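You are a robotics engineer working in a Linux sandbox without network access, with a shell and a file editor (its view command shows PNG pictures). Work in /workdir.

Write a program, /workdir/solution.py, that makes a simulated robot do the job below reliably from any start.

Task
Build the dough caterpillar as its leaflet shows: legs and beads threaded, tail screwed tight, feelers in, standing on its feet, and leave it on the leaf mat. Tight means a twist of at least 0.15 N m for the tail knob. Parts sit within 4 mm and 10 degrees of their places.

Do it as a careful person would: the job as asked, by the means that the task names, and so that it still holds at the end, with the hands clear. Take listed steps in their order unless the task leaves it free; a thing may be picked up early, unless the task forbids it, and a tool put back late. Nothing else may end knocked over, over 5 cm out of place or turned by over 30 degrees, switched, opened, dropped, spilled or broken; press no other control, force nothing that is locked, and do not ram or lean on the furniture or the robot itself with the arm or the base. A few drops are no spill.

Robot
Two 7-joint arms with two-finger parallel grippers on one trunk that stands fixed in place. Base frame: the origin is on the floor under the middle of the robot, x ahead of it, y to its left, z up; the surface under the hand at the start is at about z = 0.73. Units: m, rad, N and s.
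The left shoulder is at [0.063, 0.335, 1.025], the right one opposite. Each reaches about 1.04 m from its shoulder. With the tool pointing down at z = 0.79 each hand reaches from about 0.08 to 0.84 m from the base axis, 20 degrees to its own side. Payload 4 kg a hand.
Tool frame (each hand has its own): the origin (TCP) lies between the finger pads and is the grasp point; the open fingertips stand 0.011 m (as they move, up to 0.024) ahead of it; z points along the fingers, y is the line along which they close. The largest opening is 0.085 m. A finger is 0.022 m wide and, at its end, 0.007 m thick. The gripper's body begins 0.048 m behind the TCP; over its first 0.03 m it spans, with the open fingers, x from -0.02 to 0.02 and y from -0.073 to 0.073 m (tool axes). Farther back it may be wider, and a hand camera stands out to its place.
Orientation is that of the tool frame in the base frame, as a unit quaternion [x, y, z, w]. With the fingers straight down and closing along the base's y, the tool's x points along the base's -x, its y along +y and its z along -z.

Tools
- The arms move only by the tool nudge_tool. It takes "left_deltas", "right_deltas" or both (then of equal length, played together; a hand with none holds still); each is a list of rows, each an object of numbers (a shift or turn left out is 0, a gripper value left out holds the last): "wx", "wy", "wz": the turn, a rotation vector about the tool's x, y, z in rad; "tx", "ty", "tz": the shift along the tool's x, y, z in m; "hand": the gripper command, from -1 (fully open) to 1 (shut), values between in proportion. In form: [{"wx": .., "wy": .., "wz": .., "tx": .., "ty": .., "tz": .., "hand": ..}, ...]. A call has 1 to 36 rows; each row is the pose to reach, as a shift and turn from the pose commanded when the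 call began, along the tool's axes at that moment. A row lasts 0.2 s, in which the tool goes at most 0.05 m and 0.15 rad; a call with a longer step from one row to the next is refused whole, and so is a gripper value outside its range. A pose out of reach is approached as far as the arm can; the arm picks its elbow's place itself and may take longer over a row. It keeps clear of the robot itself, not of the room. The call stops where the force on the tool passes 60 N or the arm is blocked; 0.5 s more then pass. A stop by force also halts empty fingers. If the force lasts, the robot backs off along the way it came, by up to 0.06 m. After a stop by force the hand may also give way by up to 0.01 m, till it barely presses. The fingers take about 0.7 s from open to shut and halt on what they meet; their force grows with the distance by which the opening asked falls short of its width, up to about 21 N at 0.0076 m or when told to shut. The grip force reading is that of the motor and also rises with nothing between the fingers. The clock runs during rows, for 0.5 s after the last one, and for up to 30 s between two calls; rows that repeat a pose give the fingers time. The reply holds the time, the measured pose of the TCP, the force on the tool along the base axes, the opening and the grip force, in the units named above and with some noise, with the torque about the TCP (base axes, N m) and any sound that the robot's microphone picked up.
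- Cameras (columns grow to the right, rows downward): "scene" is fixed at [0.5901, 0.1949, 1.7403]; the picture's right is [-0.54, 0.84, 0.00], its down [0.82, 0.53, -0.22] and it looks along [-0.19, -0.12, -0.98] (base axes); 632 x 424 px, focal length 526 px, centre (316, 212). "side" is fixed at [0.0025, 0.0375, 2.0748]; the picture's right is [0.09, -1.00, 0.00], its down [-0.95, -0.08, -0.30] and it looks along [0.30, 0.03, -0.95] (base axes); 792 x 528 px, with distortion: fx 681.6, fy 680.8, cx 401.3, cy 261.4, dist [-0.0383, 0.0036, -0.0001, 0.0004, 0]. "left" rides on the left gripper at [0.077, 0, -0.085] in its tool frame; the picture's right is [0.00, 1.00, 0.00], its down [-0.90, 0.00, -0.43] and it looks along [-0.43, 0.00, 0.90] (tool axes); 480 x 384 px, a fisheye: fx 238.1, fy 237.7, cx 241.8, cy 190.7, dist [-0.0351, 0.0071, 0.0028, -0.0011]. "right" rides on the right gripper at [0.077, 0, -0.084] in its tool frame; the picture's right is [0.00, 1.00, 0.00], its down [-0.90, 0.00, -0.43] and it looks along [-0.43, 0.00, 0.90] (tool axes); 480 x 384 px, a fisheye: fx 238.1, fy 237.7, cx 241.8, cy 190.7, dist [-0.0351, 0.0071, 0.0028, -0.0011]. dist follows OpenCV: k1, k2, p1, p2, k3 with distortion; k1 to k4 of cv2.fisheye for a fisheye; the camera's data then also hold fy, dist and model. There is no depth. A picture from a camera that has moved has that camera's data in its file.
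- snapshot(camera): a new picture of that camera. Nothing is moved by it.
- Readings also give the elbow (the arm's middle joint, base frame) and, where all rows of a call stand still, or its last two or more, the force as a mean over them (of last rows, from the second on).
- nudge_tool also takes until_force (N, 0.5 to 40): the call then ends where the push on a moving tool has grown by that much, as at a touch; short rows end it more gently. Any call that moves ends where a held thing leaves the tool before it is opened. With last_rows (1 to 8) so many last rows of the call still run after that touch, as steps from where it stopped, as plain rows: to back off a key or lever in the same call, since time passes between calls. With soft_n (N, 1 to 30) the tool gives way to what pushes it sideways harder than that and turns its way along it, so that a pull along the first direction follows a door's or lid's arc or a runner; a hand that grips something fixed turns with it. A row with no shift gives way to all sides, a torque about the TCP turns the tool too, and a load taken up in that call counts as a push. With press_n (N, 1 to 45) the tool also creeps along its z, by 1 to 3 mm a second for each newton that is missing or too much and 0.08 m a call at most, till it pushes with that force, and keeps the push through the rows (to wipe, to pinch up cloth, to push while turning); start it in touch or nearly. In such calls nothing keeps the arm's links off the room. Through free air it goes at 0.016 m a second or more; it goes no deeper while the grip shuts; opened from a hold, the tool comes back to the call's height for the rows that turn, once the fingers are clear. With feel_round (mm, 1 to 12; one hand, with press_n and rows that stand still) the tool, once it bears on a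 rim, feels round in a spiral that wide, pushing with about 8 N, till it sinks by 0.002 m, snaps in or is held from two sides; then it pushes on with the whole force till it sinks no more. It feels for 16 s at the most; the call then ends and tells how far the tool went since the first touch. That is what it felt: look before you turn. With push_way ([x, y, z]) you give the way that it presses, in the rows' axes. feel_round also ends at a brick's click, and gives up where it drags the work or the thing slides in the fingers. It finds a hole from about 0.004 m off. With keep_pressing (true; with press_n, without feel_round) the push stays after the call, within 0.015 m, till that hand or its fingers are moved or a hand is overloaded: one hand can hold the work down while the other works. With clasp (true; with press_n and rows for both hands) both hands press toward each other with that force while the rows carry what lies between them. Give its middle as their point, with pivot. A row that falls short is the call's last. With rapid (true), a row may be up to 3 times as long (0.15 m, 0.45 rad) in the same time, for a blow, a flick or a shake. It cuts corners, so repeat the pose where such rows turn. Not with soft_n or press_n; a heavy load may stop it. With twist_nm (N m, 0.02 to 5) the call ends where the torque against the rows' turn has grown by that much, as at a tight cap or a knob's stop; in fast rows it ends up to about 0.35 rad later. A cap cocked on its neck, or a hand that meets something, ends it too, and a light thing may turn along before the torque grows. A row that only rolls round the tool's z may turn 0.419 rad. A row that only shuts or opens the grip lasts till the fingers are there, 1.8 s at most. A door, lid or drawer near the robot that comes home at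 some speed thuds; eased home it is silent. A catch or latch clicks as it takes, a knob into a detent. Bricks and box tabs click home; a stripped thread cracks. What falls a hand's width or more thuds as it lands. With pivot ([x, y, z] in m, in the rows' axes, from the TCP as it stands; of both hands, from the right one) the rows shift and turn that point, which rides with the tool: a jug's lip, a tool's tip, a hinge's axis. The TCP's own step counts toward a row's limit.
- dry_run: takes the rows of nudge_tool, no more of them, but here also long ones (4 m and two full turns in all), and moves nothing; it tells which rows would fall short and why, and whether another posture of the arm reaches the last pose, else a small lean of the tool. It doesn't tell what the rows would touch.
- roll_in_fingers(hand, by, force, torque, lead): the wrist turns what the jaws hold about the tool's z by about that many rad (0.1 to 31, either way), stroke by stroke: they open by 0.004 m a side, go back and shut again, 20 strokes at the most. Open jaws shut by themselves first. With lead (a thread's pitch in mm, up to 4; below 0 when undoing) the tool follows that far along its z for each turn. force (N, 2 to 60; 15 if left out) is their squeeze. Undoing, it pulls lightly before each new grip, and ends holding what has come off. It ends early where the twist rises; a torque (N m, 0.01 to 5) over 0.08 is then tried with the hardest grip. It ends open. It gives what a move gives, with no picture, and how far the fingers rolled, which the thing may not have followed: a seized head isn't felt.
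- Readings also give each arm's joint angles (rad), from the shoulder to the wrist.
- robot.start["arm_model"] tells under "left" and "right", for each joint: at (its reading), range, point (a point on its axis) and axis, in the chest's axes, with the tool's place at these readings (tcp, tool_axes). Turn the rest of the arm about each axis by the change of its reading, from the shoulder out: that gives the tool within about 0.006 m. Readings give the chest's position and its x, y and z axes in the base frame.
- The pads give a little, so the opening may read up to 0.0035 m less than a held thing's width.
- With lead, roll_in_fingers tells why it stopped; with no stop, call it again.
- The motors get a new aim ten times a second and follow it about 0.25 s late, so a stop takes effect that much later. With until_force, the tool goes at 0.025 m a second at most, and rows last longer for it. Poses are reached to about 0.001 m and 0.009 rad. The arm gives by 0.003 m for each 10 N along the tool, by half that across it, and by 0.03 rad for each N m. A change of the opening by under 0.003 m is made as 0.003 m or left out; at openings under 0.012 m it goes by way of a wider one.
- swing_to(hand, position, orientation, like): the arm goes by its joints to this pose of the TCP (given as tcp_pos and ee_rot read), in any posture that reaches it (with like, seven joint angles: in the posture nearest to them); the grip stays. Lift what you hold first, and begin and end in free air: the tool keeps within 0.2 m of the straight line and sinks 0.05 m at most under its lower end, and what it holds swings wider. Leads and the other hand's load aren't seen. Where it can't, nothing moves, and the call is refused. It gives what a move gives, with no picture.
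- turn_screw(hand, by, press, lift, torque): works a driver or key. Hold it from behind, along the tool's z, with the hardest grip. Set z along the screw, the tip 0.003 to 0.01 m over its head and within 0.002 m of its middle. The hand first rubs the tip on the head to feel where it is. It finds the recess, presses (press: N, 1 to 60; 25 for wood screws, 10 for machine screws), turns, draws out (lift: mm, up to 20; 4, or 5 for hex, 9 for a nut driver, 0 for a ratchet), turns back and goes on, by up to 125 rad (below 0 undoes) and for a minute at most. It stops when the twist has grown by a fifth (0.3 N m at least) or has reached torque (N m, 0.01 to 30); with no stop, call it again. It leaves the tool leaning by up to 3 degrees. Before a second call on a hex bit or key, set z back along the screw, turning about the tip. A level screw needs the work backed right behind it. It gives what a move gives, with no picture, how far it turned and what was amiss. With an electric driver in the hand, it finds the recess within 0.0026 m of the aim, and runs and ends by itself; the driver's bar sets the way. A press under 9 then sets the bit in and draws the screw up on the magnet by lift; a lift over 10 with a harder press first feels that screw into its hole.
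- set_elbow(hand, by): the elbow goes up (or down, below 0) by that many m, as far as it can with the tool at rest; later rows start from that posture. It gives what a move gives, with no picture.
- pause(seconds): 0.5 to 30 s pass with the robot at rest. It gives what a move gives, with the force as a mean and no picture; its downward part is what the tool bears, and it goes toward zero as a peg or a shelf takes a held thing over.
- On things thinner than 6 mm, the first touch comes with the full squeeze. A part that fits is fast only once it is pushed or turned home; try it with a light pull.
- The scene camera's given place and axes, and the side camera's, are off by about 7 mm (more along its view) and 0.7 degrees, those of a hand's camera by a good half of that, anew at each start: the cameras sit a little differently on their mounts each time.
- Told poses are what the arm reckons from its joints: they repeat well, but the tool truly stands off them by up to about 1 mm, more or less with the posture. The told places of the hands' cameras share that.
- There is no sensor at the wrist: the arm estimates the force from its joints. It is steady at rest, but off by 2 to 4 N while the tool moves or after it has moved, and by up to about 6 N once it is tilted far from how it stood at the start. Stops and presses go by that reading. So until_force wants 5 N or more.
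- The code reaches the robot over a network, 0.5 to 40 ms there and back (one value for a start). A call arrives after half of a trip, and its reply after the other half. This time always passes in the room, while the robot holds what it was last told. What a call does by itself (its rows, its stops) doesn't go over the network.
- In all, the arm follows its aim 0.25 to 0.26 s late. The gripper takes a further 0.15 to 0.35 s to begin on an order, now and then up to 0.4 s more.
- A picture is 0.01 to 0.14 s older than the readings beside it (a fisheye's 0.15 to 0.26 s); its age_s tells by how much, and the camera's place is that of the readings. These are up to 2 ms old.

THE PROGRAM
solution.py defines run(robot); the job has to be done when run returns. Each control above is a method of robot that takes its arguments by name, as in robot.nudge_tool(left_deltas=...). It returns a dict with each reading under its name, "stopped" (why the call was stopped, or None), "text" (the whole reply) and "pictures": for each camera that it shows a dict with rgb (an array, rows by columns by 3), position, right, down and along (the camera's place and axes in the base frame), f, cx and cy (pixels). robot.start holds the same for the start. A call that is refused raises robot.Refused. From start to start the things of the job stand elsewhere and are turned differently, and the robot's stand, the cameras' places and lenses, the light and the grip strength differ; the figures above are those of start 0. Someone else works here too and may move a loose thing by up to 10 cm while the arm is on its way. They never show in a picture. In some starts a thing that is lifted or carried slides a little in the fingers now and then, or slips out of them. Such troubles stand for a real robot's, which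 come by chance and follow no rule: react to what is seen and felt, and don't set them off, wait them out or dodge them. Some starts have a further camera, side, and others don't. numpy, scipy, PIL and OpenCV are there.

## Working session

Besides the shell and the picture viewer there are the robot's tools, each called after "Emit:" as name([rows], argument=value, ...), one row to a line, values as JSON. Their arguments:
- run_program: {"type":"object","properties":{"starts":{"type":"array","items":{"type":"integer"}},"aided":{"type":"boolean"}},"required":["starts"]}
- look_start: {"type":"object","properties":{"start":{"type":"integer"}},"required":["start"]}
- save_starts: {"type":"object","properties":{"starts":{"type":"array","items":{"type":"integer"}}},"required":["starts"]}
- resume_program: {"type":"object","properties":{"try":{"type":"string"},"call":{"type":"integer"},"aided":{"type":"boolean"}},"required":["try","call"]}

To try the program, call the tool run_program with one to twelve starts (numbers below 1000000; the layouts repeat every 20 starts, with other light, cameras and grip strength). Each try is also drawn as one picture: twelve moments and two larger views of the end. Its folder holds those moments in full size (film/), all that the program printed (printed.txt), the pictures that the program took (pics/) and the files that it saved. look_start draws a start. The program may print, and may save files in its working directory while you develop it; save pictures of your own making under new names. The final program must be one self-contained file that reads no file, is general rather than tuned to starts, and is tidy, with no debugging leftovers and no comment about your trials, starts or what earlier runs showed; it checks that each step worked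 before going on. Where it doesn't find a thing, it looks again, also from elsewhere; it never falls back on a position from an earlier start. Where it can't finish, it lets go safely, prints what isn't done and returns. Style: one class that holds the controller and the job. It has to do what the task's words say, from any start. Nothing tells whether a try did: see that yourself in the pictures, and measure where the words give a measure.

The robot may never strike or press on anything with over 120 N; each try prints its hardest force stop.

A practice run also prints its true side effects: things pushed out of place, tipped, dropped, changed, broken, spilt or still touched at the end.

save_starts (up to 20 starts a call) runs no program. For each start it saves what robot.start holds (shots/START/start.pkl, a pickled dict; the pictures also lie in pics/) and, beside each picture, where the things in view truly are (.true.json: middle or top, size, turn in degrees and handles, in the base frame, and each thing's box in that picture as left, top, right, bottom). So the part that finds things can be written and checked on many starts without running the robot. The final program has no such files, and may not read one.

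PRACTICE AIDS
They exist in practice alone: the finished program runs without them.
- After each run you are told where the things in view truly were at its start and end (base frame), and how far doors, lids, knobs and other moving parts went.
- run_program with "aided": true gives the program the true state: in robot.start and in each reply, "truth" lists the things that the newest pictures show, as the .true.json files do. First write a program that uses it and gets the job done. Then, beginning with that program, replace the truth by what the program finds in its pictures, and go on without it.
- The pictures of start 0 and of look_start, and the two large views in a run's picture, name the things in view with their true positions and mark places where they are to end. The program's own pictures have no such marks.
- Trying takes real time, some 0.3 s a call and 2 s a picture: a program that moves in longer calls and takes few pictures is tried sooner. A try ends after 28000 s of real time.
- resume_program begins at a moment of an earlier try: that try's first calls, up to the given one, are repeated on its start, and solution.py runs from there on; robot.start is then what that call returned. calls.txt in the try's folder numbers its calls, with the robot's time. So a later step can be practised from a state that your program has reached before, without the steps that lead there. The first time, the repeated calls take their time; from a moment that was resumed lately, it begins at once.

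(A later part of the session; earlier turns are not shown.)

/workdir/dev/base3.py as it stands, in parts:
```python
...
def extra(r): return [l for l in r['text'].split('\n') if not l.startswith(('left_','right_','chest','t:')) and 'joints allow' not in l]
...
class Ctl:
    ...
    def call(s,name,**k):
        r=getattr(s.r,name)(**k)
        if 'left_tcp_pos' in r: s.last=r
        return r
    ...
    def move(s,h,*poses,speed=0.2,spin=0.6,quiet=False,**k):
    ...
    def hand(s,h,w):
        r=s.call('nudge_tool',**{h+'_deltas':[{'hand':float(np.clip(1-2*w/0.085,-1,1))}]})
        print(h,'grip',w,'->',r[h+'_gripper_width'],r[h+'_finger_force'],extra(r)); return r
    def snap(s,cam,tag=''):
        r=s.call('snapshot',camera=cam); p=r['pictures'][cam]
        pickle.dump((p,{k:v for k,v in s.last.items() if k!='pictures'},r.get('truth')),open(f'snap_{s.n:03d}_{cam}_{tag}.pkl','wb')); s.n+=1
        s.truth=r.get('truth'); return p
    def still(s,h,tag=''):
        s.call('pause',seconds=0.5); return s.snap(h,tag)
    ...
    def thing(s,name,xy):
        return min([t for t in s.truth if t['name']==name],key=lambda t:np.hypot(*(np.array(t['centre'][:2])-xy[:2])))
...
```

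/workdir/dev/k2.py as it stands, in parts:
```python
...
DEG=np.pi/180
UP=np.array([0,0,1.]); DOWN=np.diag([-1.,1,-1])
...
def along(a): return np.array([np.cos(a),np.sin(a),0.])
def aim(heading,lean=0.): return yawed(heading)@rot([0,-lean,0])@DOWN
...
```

Emit:
resume_program(try="013_start0", call=456, aided=true)

```text
start 0: the program ran to its end; ended at 613 s after 65 calls; force stops 0; side effects: grub head is still touched; picture: runs/014_start0/film.png
truly, at the start (base frame, m): leaf mat top [0.535, 0.04, 0.732], turned -90.0 degrees; caterpillar head middle [0.524, -0.005, 0.864], turned -6.0 degrees; leg piece middle [0.357, 0.102, 0.735], turned -11.0 degrees; dough bead middle [0.356, -0.029, 0.748], turned 95.0 degrees; dough bead middle [0.44, 0.284, 0.748], turned 97.0 degrees; leg piece middle [0.337, -0.226, 0.735], turned -5.0 degrees; dough bead middle [0.379, -0.119, 0.748], turned 86.0 degrees; dough bead middle [0.315, 0.179, 0.748], turned 64.0 degrees; leg piece middle [0.366, 0.314, 0.735], turned -172.0 degrees; dough bead middle [0.504, -0.218, 0.748], turned 91.0 degrees; feeler middle [0.559, 0.361, 0.765], turned 104.0 degrees; feeler middle [0.571, 0.314, 0.765], turned 104.0 degrees; tail knob middle [0.619, -0.203, 0.747], turned -69.0 degrees; feeler block middle [0.565, 0.338, 0.741], turned -76.0 degrees; door lever middle [0.088, 0.522, 1.021], turned to -0.0 degrees (shut 0.0, open 40.0); dough caterpillar leaflet middle [0.756, 0.077, 0.863], turned -89.0 degrees
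truly, at the end (base frame, m): leaf mat top [0.535, 0.04, 0.732], turned -90.0 degrees; caterpillar head middle [0.501, 0.001, 0.864], turned 0.0 degrees; leg piece middle [0.51, 0.001, 0.78], turned -1.0 degrees; dough bead middle [0.501, 0.001, 0.803], turned 104.0 degrees; dough bead middle [0.502, 0.001, 0.93], turned 98.0 degrees; leg piece middle [0.51, 0.0, 0.826], turned -1.0 degrees; dough bead middle [0.501, 0.001, 0.849], turned 90.0 degrees; dough bead middle [0.501, 0.002, 0.885], turned 66.0 degrees; leg piece middle [0.511, 0.001, 0.907], turned -2.0 degrees; dough bead middle [0.501, 0.001, 0.965], turned 93.0 degrees; feeler middle [0.559, 0.361, 0.765], turned 104.0 degrees; feeler middle [0.571, 0.314, 0.765], turned 104.0 degrees; tail knob middle [0.501, 0.001, 1.0], turned -166.0 degrees; dough caterpillar leaflet middle [0.756, 0.077, 0.863], turned -89.0 degrees; feeler block middle [0.565, 0.338, 0.741], turned -76.0 degrees; heart middle [0.467, -0.383, 0.739], turned -80.0 degrees
truly, parts that move: door lever turns from 0 (shut) to 40 (open) degrees: -0 at the start, -0 to -0 on the way, -0 at the end
7 -0.396 []
      knob [0.502, 0.001, 1.001] -42.0 0 head [0.501, 0.0, 0.865] 0.0 0
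roll 0.40 595.5 [0.5016, 0.0, 1.0148] F [0.0, -0.3, -1.0] T [-0.05, -0.1, -0.19] L [-0.4, 0.7, -2.2] [0.15, -0.25, 0.03] 0.032 J7 -0.754 []
      knob [0.502, 0.0, 1.0] -64.0 0 head [0.501, 0.0, 0.865] 0.0 0
roll 0.40 596.5 [0.5014, -0.0001, 1.0148] F [0.5, 0.7, -0.9] T [-0.04, -0.04, 0.04] L [-0.3, 0.4, -2.3] [0.23, -0.36, 0.0] 0.032 J7 -1.133 []
      knob [0.502, 0.0, 1.0] -88.0 0 head [0.501, 0.0, 0.865] 0.0 0
roll 0.40 597.4 [0.5012, 0.0001, 1.0143] F [0.6, 1.4, -0.3] T [-0.08, -0.04, 0.13] L [-0.7, -1.6, -2.0] [0.37, -0.31, -0.16] 0.0317 J7 -1.485 []
      knob [0.502, 0.0, 1.0] -88.0 0 head [0.501, 0.0, 0.864] -1.0 0
roll 0.40 599.0 [0.5017, -0.0002, 1.0147] F [0.7, 0.2, -0.5] T [-0.01, 0.09, -0.1] L [0.2, -1.2, -1.3] [0.24, -0.04, 0.2] 0.0317 J7 -1.848 []
      knob [0.502, 0.0, 1.0] -111.0 0 head [0.502, 0.0, 0.864] 0.0 0
roll 0.40 600.0 [0.5014, 0.0002, 1.0147] F [1.3, -0.2, 0.9] T [-0.09, 0.04, -0.02] L [0.8, -1.3, -1.4] [0.36, -0.12, 0.24] 0.0317 J7 -2.217 []
      knob [0.502, 0.0, 1.0] -134.0 0 head [0.501, 0.0, 0.865] 0.0 0
right grip 0.04 -> 0.0403 0.2 []
open 600.9 [0.5015, -0.0001, 1.0133] F [0.3, -0.2, -0.5] T [-0.02, -0.06, -0.09] L [1.1, -1.2, -1.5] [0.25, 0.0, 0.2] 0.0403 J7 -2.217 []
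roll -4.80 606.0 [0.5018, -0.0004, 1.0138] F [1.0, 0.0, -1.6] T [-0.06, 0.25, -0.01] L [1.6, 0.0, -1.8] [0.16, -0.08, 0.17] 0.0403 J7 2.094 []
right grip 0 -> 0.0317 20.4 []
roll 0.40 608.8 [0.5017, -0.0, 1.0135] F [0.6, 1.0, -1.3] T [0.03, 0.07, 0.0] L [1.2, -0.1, -1.2] [0.23, -0.1, 0.05] 0.0317 J7 1.731 []
      knob [0.502, 0.0, 1.0] -155.0 0 head [0.501, 0.0, 0.865] 0.0 0
roll 0.40 609.8 [0.5012, -0.0, 1.0135] F [0.7, 0.4, -1.7] T [0.07, 0.0, 0.17] L [0.8, 1.0, -1.0] [0.16, -0.06, -0.33] 0.032 J7 1.379 []
      knob [0.501, 0.0, 1.0] -167.0 0 head [0.501, 0.0, 0.865] -1.0 0
roll 0.40 610.7 [0.5016, 0.0001, 1.0135] F [-0.1, 0.2, -0.9] T [0.11, 0.17, 0.16] L [1.1, 1.6, -2.0] [-0.16, 0.05, -0.22] 0.0317 J7 1.009 []
      knob [0.501, 0.002, 1.0] -167.0 0 head [0.501, 0.001, 0.864] -1.0 0
roll 0.40 611.7 [0.5017, -0.0002, 1.0133] F [0.9, 0.3, -0.5] T [-0.22, 0.13, -0.17] L [1.4, 2.0, -2.6] [-0.04, -0.02, -0.12] 0.0317 J7 0.646 []
      knob [0.502, 0.002, 1.0] -166.0 0 head [0.501, 0.001, 0.864] -1.0 0
right grip 0.04 -> 0.0407 0.0 []
open 612.6 [0.5018, -0.0002, 1.0132] F [1.3, 0.3, -0.6] T [-0.25, 0.19, -0.17] L [1.2, 1.9, -2.4] [-0.02, -0.09, -0.08] 0.0407 J7 0.646 []
```

```bash
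cd /workdir; cut -c1-330 runs/014_start0/printed.txt | grep -v "^right grip" | head -42; tail -30 runs/014_start0/calls.txt
```

```text
roll -2.50 526.3 [0.5017, -0.0002, 1.0203] F [1.2, 1.2, 0.0] T [-0.25, 0.24, -0.14] L [-0.1, 1.1, -1.6] [0.09, -0.25, -0.04] 0.0403 J7 2.161 []
roll 4.90 532.2 [0.5011, 0.0002, 1.0196] F [0.5, 1.0, -1.1] T [-0.21, 0.19, 0.03] L [0.1, 0.7, -2.0] [0.18, -0.25, -0.08] 0.0317 J7 -1.967 []
      knob [0.501, 0.0, 1.005] 162.0 0 head [0.501, 0.0, 0.865] 0.0 0
roll -4.90 538.4 [0.5016, -0.0002, 1.019] F [0.4, 0.5, -0.2] T [-0.03, 0.0, 0.15] L [-0.5, 1.4, -2.1] [0.05, -0.28, -0.07] 0.0407 J7 2.159 []
roll 4.90 544.5 [0.5014, 0.0001, 1.0181] F [0.7, 0.3, -0.7] T [-0.03, 0.06, -0.07] L [-0.1, 1.2, -0.9] [0.18, -0.15, 0.01] 0.0317 J7 -1.967 []
      knob [0.502, 0.001, 1.004] -118.0 0 head [0.501, 0.0, 0.865] 0.0 0
roll -4.90 550.5 [0.5018, -0.0002, 1.0185] F [0.6, 1.0, -0.3] T [-0.14, 0.01, -0.15] L [-0.3, 1.4, -1.0] [0.16, -0.22, 0.06] 0.0407 J7 2.142 []
roll 4.90 556.5 [0.5014, -0.0001, 1.0174] F [0.1, 0.1, -0.2] T [-0.07, -0.02, -0.06] L [-0.1, 1.0, -0.9] [0.12, -0.18, -0.12] 0.032 J7 -1.969 []
      knob [0.502, 0.0, 1.003] -39.0 0 head [0.501, 0.0, 0.865] 0.0 0
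roll -4.90 562.5 [0.5012, -0.0002, 1.0176] F [0.6, 0.8, -0.5] T [-0.13, 0.0, -0.11] L [-0.8, 1.5, -1.5] [0.06, -0.26, -0.1] 0.04 J7 2.147 []
roll 4.90 568.5 [0.5014, 0.0005, 1.0166] F [0.4, 0.3, -1.0] T [-0.03, -0.01, -0.02] L [-0.3, 0.9, -1.1] [0.08, -0.3, 0.03] 0.0317 J7 -1.965 []
      knob [0.502, 0.001, 1.002] 39.0 0 head [0.501, 0.0, 0.865] 0.0 0
roll -4.90 574.2 [0.5013, 0.0, 1.0167] F [0.1, 0.6, -1.1] T [-0.13, -0.06, -0.11] L [-0.5, 1.0, -1.5] [0.14, -0.34, -0.03] 0.0403 J7 2.138 []
roll 4.90 580.4 [0.5014, 0.0006, 1.0157] F [0.0, 0.2, -1.7] T [-0.08, -0.18, -0.17] L [0.5, 1.0, -2.5] [0.07, -0.21, 0.01] 0.0317 J7 -1.974 []
      knob [0.502, 0.001, 1.001] 119.0 0 head [0.501, 0.0, 0.865] 0.0 0
roll -4.90 586.7 [0.5012, 0.0002, 1.0153] F [1.5, -0.1, -2.2] T [0.02, 0.14, -0.12] L [-0.7, 1.1, -2.4] [0.1, -0.27, 0.04] 0.04 J7 2.14 []
      knob [0.501, 0.0, 1.001] 119.0 0 head [0.501, 0.0, 0.865] 0.0 0
roll 0.40 589.0 [0.5016, 0.0002, 1.0154] F [0.9, 0.6, -0.9] T [-0.09, 0.1, 0.02] L [-0.4, 0.5, -2.5] [0.09, -0.27, 0.02] 0.032 J7 1.775 []
      knob [0.501, 0.0, 1.001] 96.0 0 head [0.501, 0.0, 0.865] 0.0 0
roll 0.40 589.9 [0.5016, 0.0001, 1.0153] F [0.6, 0.0, -0.5] T [0.02, 0.26, -0.04] L [-0.5, 0.6, -2.5] [0.06, -0.26, 0.04] 0.032 J7 1.417 []
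      knob [0.501, 0.001, 1.001] 73.0 0 head [0.501, 0.0, 0.865] 0.0 0
roll 0.40 590.8 [0.5007, -0.0002, 1.0154] F [0.7, -0.1, -1.6] T [0.09, 0.13, -0.08] L [-1.1, 1.0, -2.5] [0.12, -0.31, 0.05] 0.032 J7 1.054 []
      knob [0.501, 0.001, 1.001] 50.0 0 head [0.501, 0.0, 0.865] 0.0 0
roll 0.40 591.8 [0.5012, 0.0001, 1.0153] F [0.8, -0.4, -1.2] T [0.01, 0.13, 0.0] L [-0.4, 0.7, -2.4] [0.14, -0.33, 0.02] 0.032 J7 0.688 []
      knob [0.502, 0.001, 1.001] 27.0 0 head [0.501, 0.0, 0.865] 0.0 0
roll 0.40 592.7 [0.5018, 0.0002, 1.0151] F [0.1, -0.5, -0.8] T [0.03, -0.09, -0.08] L [-0.5, 1.0, -2.3] [0.08, -0.21, 0.0] 0.032 J7 0.328 []
      knob [0.502, 0.001, 1.001] 4.0 0 head [0.501, 0.0, 0.865] 0.0 0
roll 0.40 593.6 [0.5015, 0.0001, 1.015] F [0.5, 0.6, -0.6] T [-0.1, 0.13, -0.26] L [-0.3, 0.6, -2.4] [0.11, -0.22, 0.03] 0.032 J7 -0.038 []
      knob [0.502, 0.001, 1.001] -19.0 0 head [0.501, 0.0, 0.865] 0.0 0
roll 0.40 594.6 [0.5014, 0.0002, 1.0149] F [0.9, 0.9, -1.4] T [-0.06, 0.09, -0.04] L [-0.2, 0.5, -2.0] [0.13, -0.18, 0.02] 0.032 J7 -0.396 []
      knob [0.502, 0.001, 1.001] -42.0 0 head [0.501, 0.0, 0.865] 0.0 0
roll 0.40 595.5 [0.5016, 0.0, 1.0148] F [0.0, -0.3, -1.0] T [-0.05, -0.1, -0.19] L [-0.4, 0.7, -2.2] [0.15, -0.25, 0.03] 0.032 J7 -0.754 []
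      knob [0.502, 0.0, 1.0] -64.0 0 head [0.501, 0.0, 0.865] 0.0 0
roll 0.40 596.5 [0.5014, -0.0001, 1.0148] F [0.5, 0.7, -0.9] T [-0.04, -0.04, 0.04] L [-0.3, 0.4, -2.3] [0.23, -0.36, 0.0] 0.032 J7 -1.133 []
      knob [0.502, 0.0, 1.0] -88.0 0 head [0.501, 0.0, 0.865] 0.0 0
roll 0.40 597.4 [0.5012, 0.0001, 1.0143] F [0.6, 1.4, -0.3] T [-0.08, -0.04, 0.13] L [-0.7, -1.6, -2.0] [0.37, -0.31, -0.16] 0.0317 J7 -1.485 []
      knob [0.502, 0.0, 1.0] -88.0 0 head [0.501, 0.0, 0.864] -1.0 0
roll 0.40 599.0 [0.5017, -0.0002, 1.0147] F [0.7, 0.2, -0.5] T [-0.01, 0.09, -0.1] L [0.2, -1.2, -1.3] [0.24, -0.04, 0.2] 0.0317 J7 -1.848 []
      knob [0.502, 0.0, 1.0] -111.0 0 head [0.502, 0.0, 0.864] 0.0 0
roll 0.40 600.0 [0.5014, 0.0002, 1.0147] F [1.3, -0.2, 0.9] T [-0.09, 0.04, -0.02] L [0.8, -1.3, -1.4] [0.36, -0.12, 0.24] 0.0317 J7 -2.217 []
      knob [0.502, 0.0, 1.0] -134.0 0 head [0.501, 0.0, 0.865] 0.0 0
open 600.9 [0.5015, -0.0001, 1.0133] F [0.3, -0.2, -0.5] T [-0.02, -0.06, -0.09] L [1.1, -1.2, -1.5] [0.25, 0.0, 0.2] 0.0403 J7 -2.217 []
492 591.8 s nudge_tool
493 591.8 s snapshot
494 592.7 s nudge_tool
495 592.7 s snapshot
496 593.6 s nudge_tool
497 593.7 s snapshot
498 594.6 s nudge_tool
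499 594.6 s snapshot
500 595.5 s nudge_tool
501 595.5 s snapshot
502 596.5 s nudge_tool
503 596.5 s snapshot
504 597.4 s nudge_tool
505 597.4 s snapshot
506 599.0 s nudge_tool
507 599.0 s snapshot
508 600.0 s nudge_tool
509 600.0 s snapshot
510 600.9 s nudge_tool
511 606.0 s nudge_tool
512 607.3 s nudge_tool
513 608.8 s nudge_tool
514 608.9 s snapshot
515 609.8 s nudge_tool
516 609.8 s snapshot
517 610.7 s nudge_tool
518 610.7 s snapshot
519 611.7 s nudge_tool
520 611.7 s snapshot
521 612.6 s nudge_tool
```

```bash
cd /workdir; cat > dev/ex13.py <<'E'
def run(robot):
    c=Ctl(robot); A=lambda h,l=0:aim(h*DEG,l*DEG); u=lambda a:along(a*DEG)
    h='right'; hd=np.array([0.501,0,0])
    def rep(r,tag): print(tag,r['t'],r['right_tcp_pos'],'F',r['right_contact_force'],'T',r['right_wrist_torque'],'L',r['left_contact_force'],r['left_wrist_torque'],r['right_gripper_width'],'J7',r['right_joint angles'][6],extra(r))
    def look(cam=h): c.snap(cam,'k'); k=c.thing('tail knob',hd); t=c.thing('caterpillar head',hd); print('      knob',k['centre'],k['yaw'],k['tilt'],'head',t['centre'],t['yaw'],t['tilt'],t['foot_top_z']); return k['yaw']
    for tq in (0.3,0.8):
        rep(c.call('roll_in_fingers',hand=h,by=2.0,force=30,torque=tq,lead=1.25),f'rif {tq}'); look()
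    k=c.thing('tail knob',hd); p=np.array([*k['centre'][:2],1.0135])
    c.move(h,(p,A(-60)),(p,A(0)),spin=1.5); c.hand(h,0)
    c.hand('left',0.075); L=c.pose('left'); c.move('left',(L[0]+[-0.07,0,0.02],None),(L[0]+[-0.1,0,0.15],None),([0.34,0.15,0.98],A(30)),([0.36,0.3,1.0],A(-180)),speed=0.15,spin=1.0); look()
    S=np.array([0.48,0.10,1.0135])
    c.move(h,(p+0.004*UP,None),speed=0.02); rep(c.call('pause',seconds=0.5),'lifted'); look()
    c.move(h,(S+0.004*UP,A(-90)),speed=0.04,spin=0.5); look()
    def pose(th):
        hh=0.021*np.cos(th)+0.017*np.sin(th) if th<39*DEG else max(0.027,0.034*np.sin(th)-0.021*np.cos(th))
        P=np.array([S[0],S[1]-0.022*th-0.2435*np.sin(th),0.732+hh+0.2435*np.cos(th)])
        R=A(-90,-min(th/DEG,45)); return P-0.017*R[:,2],R
    for a,b in((0,20),(20,45),(45,60),(60,75),(75,90)):
        st=c.move(h,*[pose(t*DEG) for t in np.linspace(a,b,6)],speed=0.08,spin=0.3); rep(c.last,f'tilt {b}'); look()
        if st: return
    c.snap('scene')
    p=c.pose(h)[0]; c.move(h,(p+[0.0,0.07,0],None),speed=0.04); look()
    c.move('left',([0.48,0.14,0.88],A(-180))); c.still('left','top'); c.snap('side')
E
cat dev/k2.py dev/st0.py dev/base3.py dev/ex13.py > solution.py
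```

```text
(no output)
```

Emit:
resume_program(try="014_start0", call=521, aided=true)

```text
start 0: the program crashed; ended at 647 s after 9 calls; force stops 0; side effects: grub tail is still touched; picture: runs/015_start0/film.png
truly, at the start (base frame, m): leaf mat top [0.535, 0.04, 0.732], turned -90.0 degrees; caterpillar head middle [0.524, -0.005, 0.864], turned -6.0 degrees; leg piece middle [0.357, 0.102, 0.735], turned -11.0 degrees; dough bead middle [0.356, -0.029, 0.748], turned 95.0 degrees; dough bead middle [0.44, 0.284, 0.748], turned 97.0 degrees; leg piece middle [0.337, -0.226, 0.735], turned -5.0 degrees; dough bead middle [0.379, -0.119, 0.748], turned 86.0 degrees; dough bead middle [0.315, 0.179, 0.748], turned 64.0 degrees; leg piece middle [0.366, 0.314, 0.735], turned -172.0 degrees; dough bead middle [0.504, -0.218, 0.748], turned 91.0 degrees; feeler middle [0.559, 0.361, 0.765], turned 104.0 degrees; feeler middle [0.571, 0.314, 0.765], turned 104.0 degrees; tail knob middle [0.619, -0.203, 0.747], turned -69.0 degrees; feeler block middle [0.565, 0.338, 0.741], turned -76.0 degrees; door lever middle [0.088, 0.522, 1.021], turned to -0.0 degrees (shut 0.0, open 40.0); dough caterpillar leaflet middle [0.756, 0.077, 0.863], turned -89.0 degrees
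truly, at the end (base frame, m): leaf mat top [0.535, 0.04, 0.732], turned -90.0 degrees; caterpillar head middle [0.501, 0.003, 0.865], turned 0.0 degrees; leg piece middle [0.511, 0.001, 0.779], turned 0.0 degrees; dough bead middle [0.501, 0.002, 0.802], turned 104.0 degrees; dough bead middle [0.501, 0.005, 0.93], turned 99.0 degrees; leg piece middle [0.511, 0.002, 0.825], turned -1.0 degrees; dough bead middle [0.501, 0.003, 0.848], turned 90.0 degrees; dough bead middle [0.501, 0.004, 0.884], turned 66.0 degrees; leg piece middle [0.511, 0.004, 0.907], turned -1.0 degrees; dough bead middle [0.501, 0.005, 0.966], turned 93.0 degrees; feeler middle [0.559, 0.361, 0.765], turned 104.0 degrees; feeler middle [0.571, 0.314, 0.765], turned 104.0 degrees; tail knob middle [0.5, 0.006, 1.0], turned 93.0 degrees; dough caterpillar leaflet middle [0.756, 0.077, 0.863], turned -89.0 degrees; feeler block middle [0.565, 0.338, 0.741], turned -76.0 degrees; heart middle [0.467, -0.383, 0.739], turned -80.0 degrees
truly, parts that move: door lever turns from 0 (shut) to 40 (open) degrees: -0 at the start, -0 to -0 on the way, -0 at the end
rif 0.3 620.8 [0.5014, 0.0008, 1.0135] F [0.9, 0.4, -1.4] T [-0.27, 0.15, -0.14] L [0.1, 1.7, -2.4] [0.06, -0.27, -0.06] 0.0475 J7 -1.089 ['fingers rolled: 2.007', 'strokes: 2']
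      knob [0.504, 0.002, 1.0] 141.0 1 head [0.502, 0.001, 0.864] -1.0 1 [0.731, 0.997]
rif 0.8 638.2 [0.501, 0.0024, 1.0133] F [0.3, -0.3, -0.9] T [-0.1, 0.06, 0.02] L [0.5, -1.7, -2.3] [0.35, -0.36, 0.07] 0.0475 J7 -1.937 ['fingers rolled: 2.007', 'strokes: 3']
      knob [0.501, 0.006, 1.0] 93.0 1 head [0.501, 0.003, 0.865] -1.0 1 [0.731, 0.998]
right to [0.501  0.006  1.0135] err [ 0.4 -0.2 -0.4] [0.   0.23 0.  ] strain [0.0, 0.0] dq [-0.09  0.15 -0.39 -0.01  0.29  0.14 -0.16] F [0.5, 0.2, -1.0] []
right grip 0 -> 0.032 21.5 []
left grip 0.075 -> 0.0756 0.0 []
Traceback (most recent call last):
  File "solution.py", line 118, in run
    c.hand('left',0.075); L=c.pose('left'); c.move('left',(L[0]+[-0.07,0,0.02],None),(L[0]+[-0.1,0,0.15],None),([0.34,0.15,0.98],A(30)),([0.36,0.3,1.0],A(-180)),speed=0.15,spin=1.0); look()
                                            ~~~~~~^^^^^^^^^^^^^^^^^^^^^^^^^^^^^^^^^^^^^^^^^^^^^^^^^^^^^^^^^^^^^^^^^^^^^^^^^^^^^^^^^^^^^^^^^^^^^^^^^^^^^^^^^^^^^^^^^^^^^^^^^^^^^^^^^^^
  File "solution.py", line 84, in move
    r=s.call('nudge_tool',**{h+'_deltas':s.rows(h,c)},**k)
  File "solution.py", line 65, in call
    r=getattr(s.r,name)(**k)
Refused: row 16 steps farther than a row can; nothing moved
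```

```bash
cd /workdir; cut -c1-330 runs/015_start0/printed.txt | grep -v "^right grip" | head -20; tail -5 runs/015_start0/calls.txt
```

```text
rif 0.3 620.8 [0.5014, 0.0008, 1.0135] F [0.9, 0.4, -1.4] T [-0.27, 0.15, -0.14] L [0.1, 1.7, -2.4] [0.06, -0.27, -0.06] 0.0475 J7 -1.089 ['fingers rolled: 2.007', 'strokes: 2']
      knob [0.504, 0.002, 1.0] 141.0 1 head [0.502, 0.001, 0.864] -1.0 1 [0.731, 0.997]
rif 0.8 638.2 [0.501, 0.0024, 1.0133] F [0.3, -0.3, -0.9] T [-0.1, 0.06, 0.02] L [0.5, -1.7, -2.3] [0.35, -0.36, 0.07] 0.0475 J7 -1.937 ['fingers rolled: 2.007', 'strokes: 3']
      knob [0.501, 0.006, 1.0] 93.0 1 head [0.501, 0.003, 0.865] -1.0 1 [0.731, 0.998]
right to [0.501  0.006  1.0135] err [ 0.4 -0.2 -0.4] [0.   0.23 0.  ] strain [0.0, 0.0] dq [-0.09  0.15 -0.39 -0.01  0.29  0.14 -0.16] F [0.5, 0.2, -1.0] []
left grip 0.075 -> 0.0756 0.0 []
Traceback (most recent call last):
  File "solution.py", line 118, in run
    c.hand('left',0.075); L=c.pose('left'); c.move('left',(L[0]+[-0.07,0,0.02],None),(L[0]+[-0.1,0,0.15],None),([0.34,0.15,0.98],A(30)),([0.36,0.3,1.0],A(-180)),speed=0.15,spin=1.0); look()
                                            ~~~~~~^^^^^^^^^^^^^^^^^^^^^^^^^^^^^^^^^^^^^^^^^^^^^^^^^^^^^^^^^^^^^^^^^^^^^^^^^^^^^^^^^^^^^^^^^^^^^^^^^^^^^^^^^^^^^^^^^^^^^^^^^^^^^^^^^^^
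  File "solution.py", line 84, in move
    r=s.call('nudge_tool',**{h+'_deltas':s.rows(h,c)},**k)
  File "solution.py", line 65, in call
    r=getattr(s.r,name)(**k)
525 638.2 s snapshot
526 641.1 s nudge_tool
527 644.2 s nudge_tool
528 645.8 s nudge_tool
529 647.1 s nudge_tool
```

View /workdir/runs/015_start0/film.png

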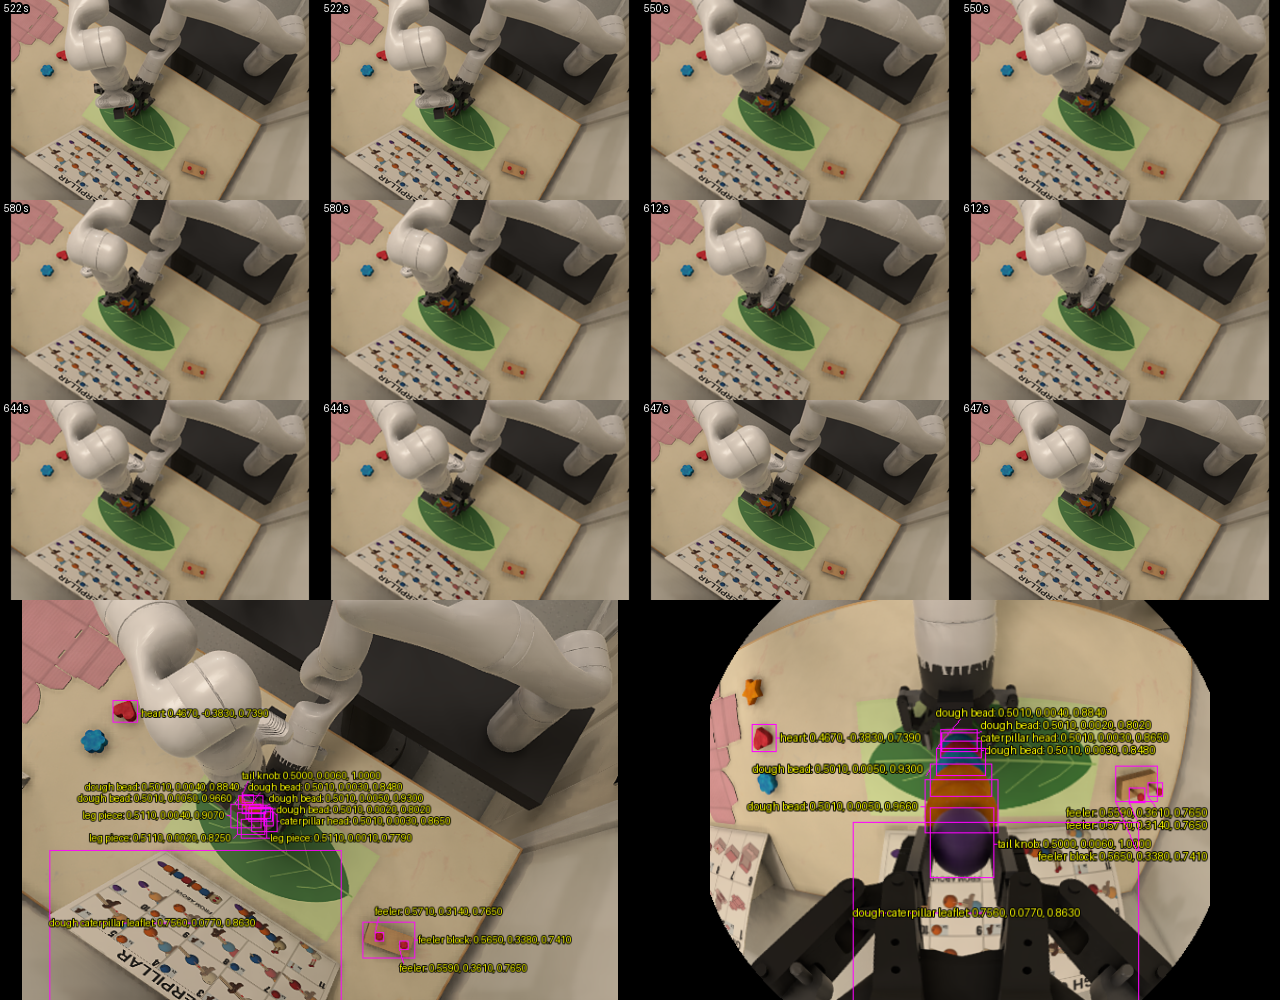

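```bash
cd /workdir; cat > dev/ex14.py <<'E'
def run(robot):
    c=Ctl(robot); A=lambda h,l=0:aim(h*DEG,l*DEG); u=lambda a:along(a*DEG)
    h='right'; hd=np.array([0.501,0,0])
    def rep(r,tag):
        c.snap(h,'k'); k=c.thing('tail knob',hd); t=c.thing('caterpillar head',hd); b=max([x for x in c.truth if x['name']=='dough bead'],key=lambda x:x['centre'][2])
        k2=[x['yaw'] for x in r.get('truth',[]) if x['name']=='tail knob']
        print(tag,'knob',k['yaw'],k2,k['centre'],'bead',b['yaw'],'head',t['yaw'],'| Tz',r['right_wrist_torque'][2],r['left_wrist_torque'][2],'F',r['right_contact_force'],r['left_contact_force'],r['right_gripper_width'],r['right_finger_force'],extra(r))
    def roll(a,step=0.4,tz=0,**k):
        n=int(np.ceil(abs(a)/step)); r=c.call('nudge_tool',right_deltas=[dict(wz=a*i/n,tz=tz*i/n) for i in range(1,n+1)],**k); rep(r,f'roll {a:.2f}'); return r
    roll(-2.1); c.hand(h,0)
    for i in range(24): roll(0.22)
    for i in range(20): roll(-0.22)
    for tq in (0.15,0.2,0.25):
        rep(c.call('roll_in_fingers',hand=h,by=6.0 if tq<0.16 else 1.5,force=30,torque=tq,lead=1.25),f'rif {tq}')
E
cat dev/k2.py dev/st0.py dev/base3.py dev/ex14.py > solution.py
```

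```text
(no output)
```

Emit:
resume_program(try="014_start0", call=521, aided=true)

```text
start 0: the program ran to its end; ended at 661 s after 97 calls; force stops 0; side effects: grub head is still touched; picture: runs/016_start0/film.png
truly, at the start (base frame, m): leaf mat top [0.535, 0.04, 0.732], turned -90.0 degrees; caterpillar head middle [0.524, -0.005, 0.864], turned -6.0 degrees; leg piece middle [0.357, 0.102, 0.735], turned -11.0 degrees; dough bead middle [0.356, -0.029, 0.748], turned 95.0 degrees; dough bead middle [0.44, 0.284, 0.748], turned 97.0 degrees; leg piece middle [0.337, -0.226, 0.735], turned -5.0 degrees; dough bead middle [0.379, -0.119, 0.748], turned 86.0 degrees; dough bead middle [0.315, 0.179, 0.748], turned 64.0 degrees; leg piece middle [0.366, 0.314, 0.735], turned -172.0 degrees; dough bead middle [0.504, -0.218, 0.748], turned 91.0 degrees; feeler middle [0.559, 0.361, 0.765], turned 104.0 degrees; feeler middle [0.571, 0.314, 0.765], turned 104.0 degrees; tail knob middle [0.619, -0.203, 0.747], turned -69.0 degrees; feeler block middle [0.565, 0.338, 0.741], turned -76.0 degrees; door lever middle [0.088, 0.522, 1.021], turned to -0.0 degrees (shut 0.0, open 40.0); dough caterpillar leaflet middle [0.756, 0.077, 0.863], turned -89.0 degrees
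truly, at the end (base frame, m): leaf mat top [0.535, 0.04, 0.732], turned -90.0 degrees; caterpillar head middle [0.508, -0.011, 0.862], turned -2.0 degrees; leg piece middle [0.512, -0.002, 0.779], turned -2.0 degrees; dough bead middle [0.505, -0.004, 0.802], turned 102.0 degrees; dough bead middle [0.514, -0.017, 0.928], turned 97.0 degrees; leg piece middle [0.515, -0.007, 0.824], turned -3.0 degrees; dough bead middle [0.508, -0.008, 0.847], turned 88.0 degrees; dough bead middle [0.51, -0.012, 0.883], turned 64.0 degrees; leg piece middle [0.521, -0.015, 0.905], turned -3.0 degrees; dough bead middle [0.516, -0.021, 0.963], turned 91.0 degrees; feeler middle [0.559, 0.361, 0.765], turned 104.0 degrees; feeler middle [0.571, 0.314, 0.765], turned 104.0 degrees; tail knob middle [0.518, -0.025, 0.997], turned 137.0 degrees; dough caterpillar leaflet middle [0.756, 0.077, 0.863], turned -89.0 degrees; feeler block middle [0.565, 0.338, 0.741], turned -76.0 degrees; heart middle [0.467, -0.383, 0.739], turned -80.0 degrees
truly, parts that move: door lever turns from 0 (shut) to 40 (open) degrees: -0 at the start, -0 to -0 on the way, -0 at the end
Tz -0.11 0.06 F [1.7, 0.7, -1.5] [0.2, 0.6, -2.3] 0.0 13.9 []
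roll -0.22 knob 137.0 [137.0] [0.518, -0.025, 0.997] bead 91.0 head -2.0 | Tz -0.21 0.06 F [0.3, 0.6, -0.7] [0.0, 0.7, -2.2] 0.0 13.7 []
roll -0.22 knob 137.0 [137.0] [0.518, -0.025, 0.997] bead 91.0 head -2.0 | Tz -0.04 0.07 F [1.4, 0.5, -0.4] [0.0, 0.7, -2.2] 0.0 13.6 []
roll -0.22 knob 137.0 [137.0] [0.518, -0.025, 0.997] bead 91.0 head -2.0 | Tz -0.1 0.06 F [1.0, -0.3, -0.8] [-0.2, 0.7, -2.2] 0.0 14.5 []
roll -0.22 knob 137.0 [137.0] [0.518, -0.025, 0.997] bead 91.0 head -2.0 | Tz -0.08 0.06 F [1.4, 0.1, -2.2] [-0.2, 0.7, -2.4] 0.0 13.7 []
roll -0.22 knob 137.0 [137.0] [0.518, -0.025, 0.997] bead 91.0 head -2.0 | Tz -0.08 0.07 F [0.9, 0.3, -1.7] [0.0, 0.7, -2.4] 0.0 14.0 []
roll -0.22 knob 137.0 [137.0] [0.518, -0.025, 0.997] bead 91.0 head -2.0 | Tz -0.21 0.08 F [0.5, 0.1, -1.4] [0.0, 0.5, -2.3] 0.0 13.7 []
roll -0.22 knob 137.0 [137.0] [0.518, -0.025, 0.997] bead 91.0 head -2.0 | Tz 0.0 0.06 F [0.0, 0.5, -1.3] [-0.2, 0.6, -2.3] 0.0 13.5 []
roll -0.22 knob 137.0 [137.0] [0.518, -0.025, 0.997] bead 91.0 head -2.0 | Tz -0.06 0.07 F [0.6, 0.3, -0.4] [0.2, 0.5, -2.2] 0.0 14.3 []
roll -0.22 knob 137.0 [137.0] [0.518, -0.025, 0.997] bead 91.0 head -2.0 | Tz -0.08 0.08 F [-0.8, -0.4, -0.5] [0.1, 0.5, -2.4] 0.0 13.6 []
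roll -0.22 knob 137.0 [137.0] [0.518, -0.025, 0.997] bead 91.0 head -2.0 | Tz -0.09 0.07 F [0.4, -0.1, -0.6] [0.0, 0.7, -2.3] 0.0 13.5 []
roll -0.22 knob 137.0 [137.0] [0.518, -0.025, 0.997] bead 91.0 head -2.0 | Tz -0.15 0.05 F [0.9, 0.3, -0.9] [-0.3, 0.7, -2.2] 0.0 14.3 []
roll -0.22 knob 137.0 [137.0] [0.518, -0.025, 0.997] bead 91.0 head -2.0 | Tz -0.11 0.08 F [1.3, 0.3, -1.6] [0.0, 0.4, -2.1] 0.0 14.0 []
roll -0.22 knob 137.0 [137.0] [0.518, -0.025, 0.997] bead 91.0 head -2.0 | Tz -0.1 0.06 F [1.2, 0.3, -0.4] [0.0, 0.7, -2.2] 0.0 13.5 []
rif 0.15 knob 137.0 [137.0] [0.518, -0.025, 0.997] bead 91.0 head -2.0 | Tz -0.14 0.08 F [1.2, 0.0, -0.3] [0.1, 0.4, -2.3] 0.0 13.8 ['fingers rolled: 0.0', 'strokes: 0', 'stopped: the jaws are shut, and hold nothing']
rif 0.2 knob 137.0 [137.0] [0.518, -0.025, 0.997] bead 91.0 head -2.0 | Tz -0.15 0.06 F [1.3, 0.1, -0.3] [0.3, 0.7, -2.5] 0.0 13.8 ['fingers rolled: 0.0', 'strokes: 0', 'stopped: the jaws are shut, and hold nothing']
rif 0.25 knob 137.0 [137.0] [0.518, -0.025, 0.997] bead 91.0 head -2.0 | Tz -0.13 0.07 F [1.2, 0.1, -0.4] [0.3, 0.6, -2.4] 0.0 14.2 ['fingers rolled: 0.0', 'strokes: 0', 'stopped: the jaws are shut, and hold nothing']
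```

```bash
cd /workdir; cut -c1-260 runs/016_start0/printed.txt | head -32; tail -8 runs/016_start0/calls.txt
```

```text
roll -2.10 knob -166.0 [-166.0] [0.501, 0.001, 1.001] bead 93.0 head 0.0 | Tz -0.06 -0.16 F [0.9, 0.4, -0.7] [1.5, 1.9, -2.9] 0.0407 0.2 []
right grip 0 -> 0.0317 21.1 []
roll 0.22 knob -176.0 [-176.0] [0.502, 0.0, 1.0] bead 93.0 head -1.0 | Tz -0.18 0.11 F [0.0, 1.9, -0.9] [1.9, -0.3, -2.2] 0.0317 20.8 []
roll 0.22 knob -176.0 [-176.0] [0.503, 0.001, 1.0] bead 93.0 head -1.0 | Tz 0.03 -0.34 F [0.4, 1.9, -1.7] [0.4, 1.3, -2.8] 0.032 20.8 []
roll 0.22 knob -176.0 [-176.0] [0.503, 0.0, 1.0] bead 93.0 head -1.0 | Tz -0.14 -0.19 F [-0.3, 1.2, -1.0] [0.6, 0.6, -2.1] 0.0317 20.9 []
roll 0.22 knob -176.0 [-176.0] [0.503, 0.0, 1.0] bead 93.0 head -1.0 | Tz 0.27 -0.42 F [1.3, 2.9, -1.9] [-0.2, 0.1, -2.9] 0.0317 20.7 []
roll 0.22 knob 178.0 [178.0] [0.502, 0.0, 1.0] bead 93.0 head -1.0 | Tz 0.2 -0.2 F [0.2, 1.1, -2.3] [-0.6, -0.6, -1.5] 0.032 20.9 []
roll 0.22 knob 178.0 [178.0] [0.501, 0.0, 1.0] bead 93.0 head -1.0 | Tz 0.03 -0.09 F [0.5, 1.3, -1.3] [1.0, 0.0, -2.4] 0.0317 20.8 []
roll 0.22 knob 174.0 [174.0] [0.501, 0.001, 1.0] bead 92.0 head -1.0 | Tz 0.1 -0.37 F [0.4, -0.1, -1.0] [1.0, 1.4, -2.9] 0.0317 20.6 []
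roll 0.22 knob 175.0 [175.0] [0.501, 0.003, 1.0] bead 93.0 head -1.0 | Tz -0.18 -0.05 F [0.6, -1.2, -0.8] [0.3, 2.3, -3.1] 0.032 20.7 []
roll 0.22 knob 164.0 [164.0] [0.501, 0.003, 1.0] bead 93.0 head -1.0 | Tz -0.01 -0.01 F [1.5, -0.7, -1.5] [-0.4, 2.1, -3.3] 0.0317 20.8 []
roll 0.22 knob 151.0 [151.0] [0.501, 0.004, 1.0] bead 93.0 head -1.0 | Tz 0.04 0.0 F [0.4, -1.8, -1.1] [0.0, 2.2, -3.4] 0.0317 20.6 []
roll 0.22 knob 139.0 [139.0] [0.502, 0.003, 1.0] bead 93.0 head -1.0 | Tz 0.07 -0.16 F [1.2, -0.7, -1.7] [-0.1, 1.9, -2.8] 0.0317 20.4 []
roll 0.22 knob 138.0 [138.0] [0.503, 0.003, 1.0] bead 92.0 head -2.0 | Tz 0.25 -0.45 F [0.5, 1.5, -1.1] [0.9, 1.9, -2.8] 0.0317 20.5 []
roll 0.22 knob 138.0 [138.0] [0.503, 0.002, 1.0] bead 92.0 head -1.0 | Tz 0.26 -0.16 F [-0.4, 0.8, -0.5] [1.3, 0.5, -2.9] 0.032 20.0 []
roll 0.22 knob 139.0 [139.0] [0.505, 0.003, 1.0] bead 93.0 head -1.0 | Tz 0.05 0.09 F [-0.1, -0.3, -1.4] [1.0, -0.4, -2.6] 0.0317 20.5 []
roll 0.22 knob 138.0 [138.0] [0.505, 0.002, 1.0] bead 92.0 head -1.0 | Tz 0.12 -0.19 F [0.9, 0.4, -1.3] [0.7, 0.2, -2.6] 0.032 21.1 []
roll 0.22 knob 139.0 [139.0] [0.507, 0.002, 1.0] bead 93.0 head -1.0 | Tz 0.07 -0.15 F [0.5, 1.6, -0.2] [1.0, 0.2, -2.2] 0.0317 21.0 []
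roll 0.22 knob 138.0 [138.0] [0.507, 0.001, 0.999] bead 92.0 head -2.0 | Tz 0.31 -0.25 F [1.1, 0.4, -1.4] [0.0, -1.3, -2.3] 0.0317 20.9 []
roll 0.22 knob 138.0 [138.0] [0.51, -0.001, 0.999] bead 92.0 head -1.0 | Tz 0.29 -0.19 F [0.4, 1.7, 0.4] [-0.2, -1.9, -2.2] 0.032 20.6 []
roll 0.22 knob 138.0 [138.0] [0.51, -0.004, 0.999] bead 92.0 head -1.0 | Tz 0.11 -0.08 F [0.9, 1.3, 0.1] [-0.4, -2.0, -2.5] 0.0317 20.4 []
roll 0.22 knob 138.0 [138.0] [0.51, -0.007, 0.999] bead 92.0 head -2.0 | Tz 0.22 -0.09 F [0.7, 3.1, -1.1] [-0.4, -2.9, -3.2] 0.0317 20.6 []
roll 0.22 knob 138.0 [138.0] [0.511, -0.011, 0.999] bead 92.0 head -2.0 | Tz 0.12 -0.1 F [1.0, 1.5, -0.9] [-0.8, -2.4, -3.0] 0.031 20.6 []
roll 0.22 knob 138.0 [138.0] [0.515, -0.025, 0.998] bead 91.0 head -2.0 | Tz -0.1 0.09 F [1.2, 1.8, -1.7] [-0.2, -1.7, -1.7] 0.0 14.1 ['stopped in row 1 (right hand): the held thing left the tool; the commanded pose is now the measured one']
roll 0.22 knob 138.0 [138.0] [0.516, -0.025, 0.998] bead 91.0 head -2.0 | Tz -0.23 0.02 F [1.3, 2.0, -1.5] [0.5, 0.1, -2.2] 0.0 13.8 []
roll 0.22 knob 138.0 [138.0] [0.516, -0.025, 0.998] bead 91.0 head -2.0 | Tz -0.18 0.05 F [1.3, -0.4, -1.1] [0.4, 0.6, -2.1] 0.0 14.0 []
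roll -0.22 knob 138.0 [138.0] [0.516, -0.025, 0.998] bead 91.0 head -2.0 | Tz -0.04 0.08 F [1.1, -0.1, -1.4] [0.2, 0.6, -2.1] 0.0 13.3 []
roll -0.22 knob 138.0 [138.0] [0.516, -0.025, 0.998] bead 91.0 head -2.0 | Tz -0.02 0.08 F [1.6, 0.2, 0.7] [0.2, 0.6, -2.1] 0.0 13.8 []
roll -0.22 knob 138.0 [138.0] [0.517, -0.025, 0.998] bead 91.0 head -2.0 | Tz -0.02 0.06 F [1.0, -0.5, -0.8] [0.2, 0.6, -2.2] 0.0 13.7 []
roll -0.22 knob 138.0 [138.0] [0.517, -0.025, 0.997] bead 91.0 head -2.0 | Tz -0.07 0.07 F [0.4, 0.0, -1.1] [-0.1, 0.6, -2.4] 0.0 13.5 []
roll -0.22 knob 138.0 [138.0] [0.517, -0.025, 0.997] bead 91.0 head -2.0 | Tz 0.03 0.06 F [0.5, 0.2, -1.7] [0.1, 0.6, -2.3] 0.0 13.7 []
roll -0.22 knob 138.0 [138.0] [0.517, -0.025, 0.997] bead 91.0 head -2.0 | Tz 0.0 0.06 F [1.2, 1.2, -1.6] [0.1, 0.7, -2.3] 0.0 13.9 []
611 655.3 s nudge_tool
612 655.3 s snapshot
613 657.3 s roll_in_fingers
614 657.3 s snapshot
615 659.4 s roll_in_fingers
616 659.4 s snapshot
617 661.4 s roll_in_fingers
618 661.4 s snapshot
```

```bash
cd /workdir; python3 - <<'E'
s=open('dev/ex13.py').read()
a=s.index("    for tq in"); b=s.index("L=c.pose('left')")
s=s[:a]+"    p=c.pose(h)[0]; "+s[b:]
s=s.replace("spin=1.0","spin=0.7")
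open('dev/ex13.py','w').write(s)
E
cat dev/k2.py dev/st0.py dev/base3.py dev/ex13.py > solution.py
```

```text
(no output)
```

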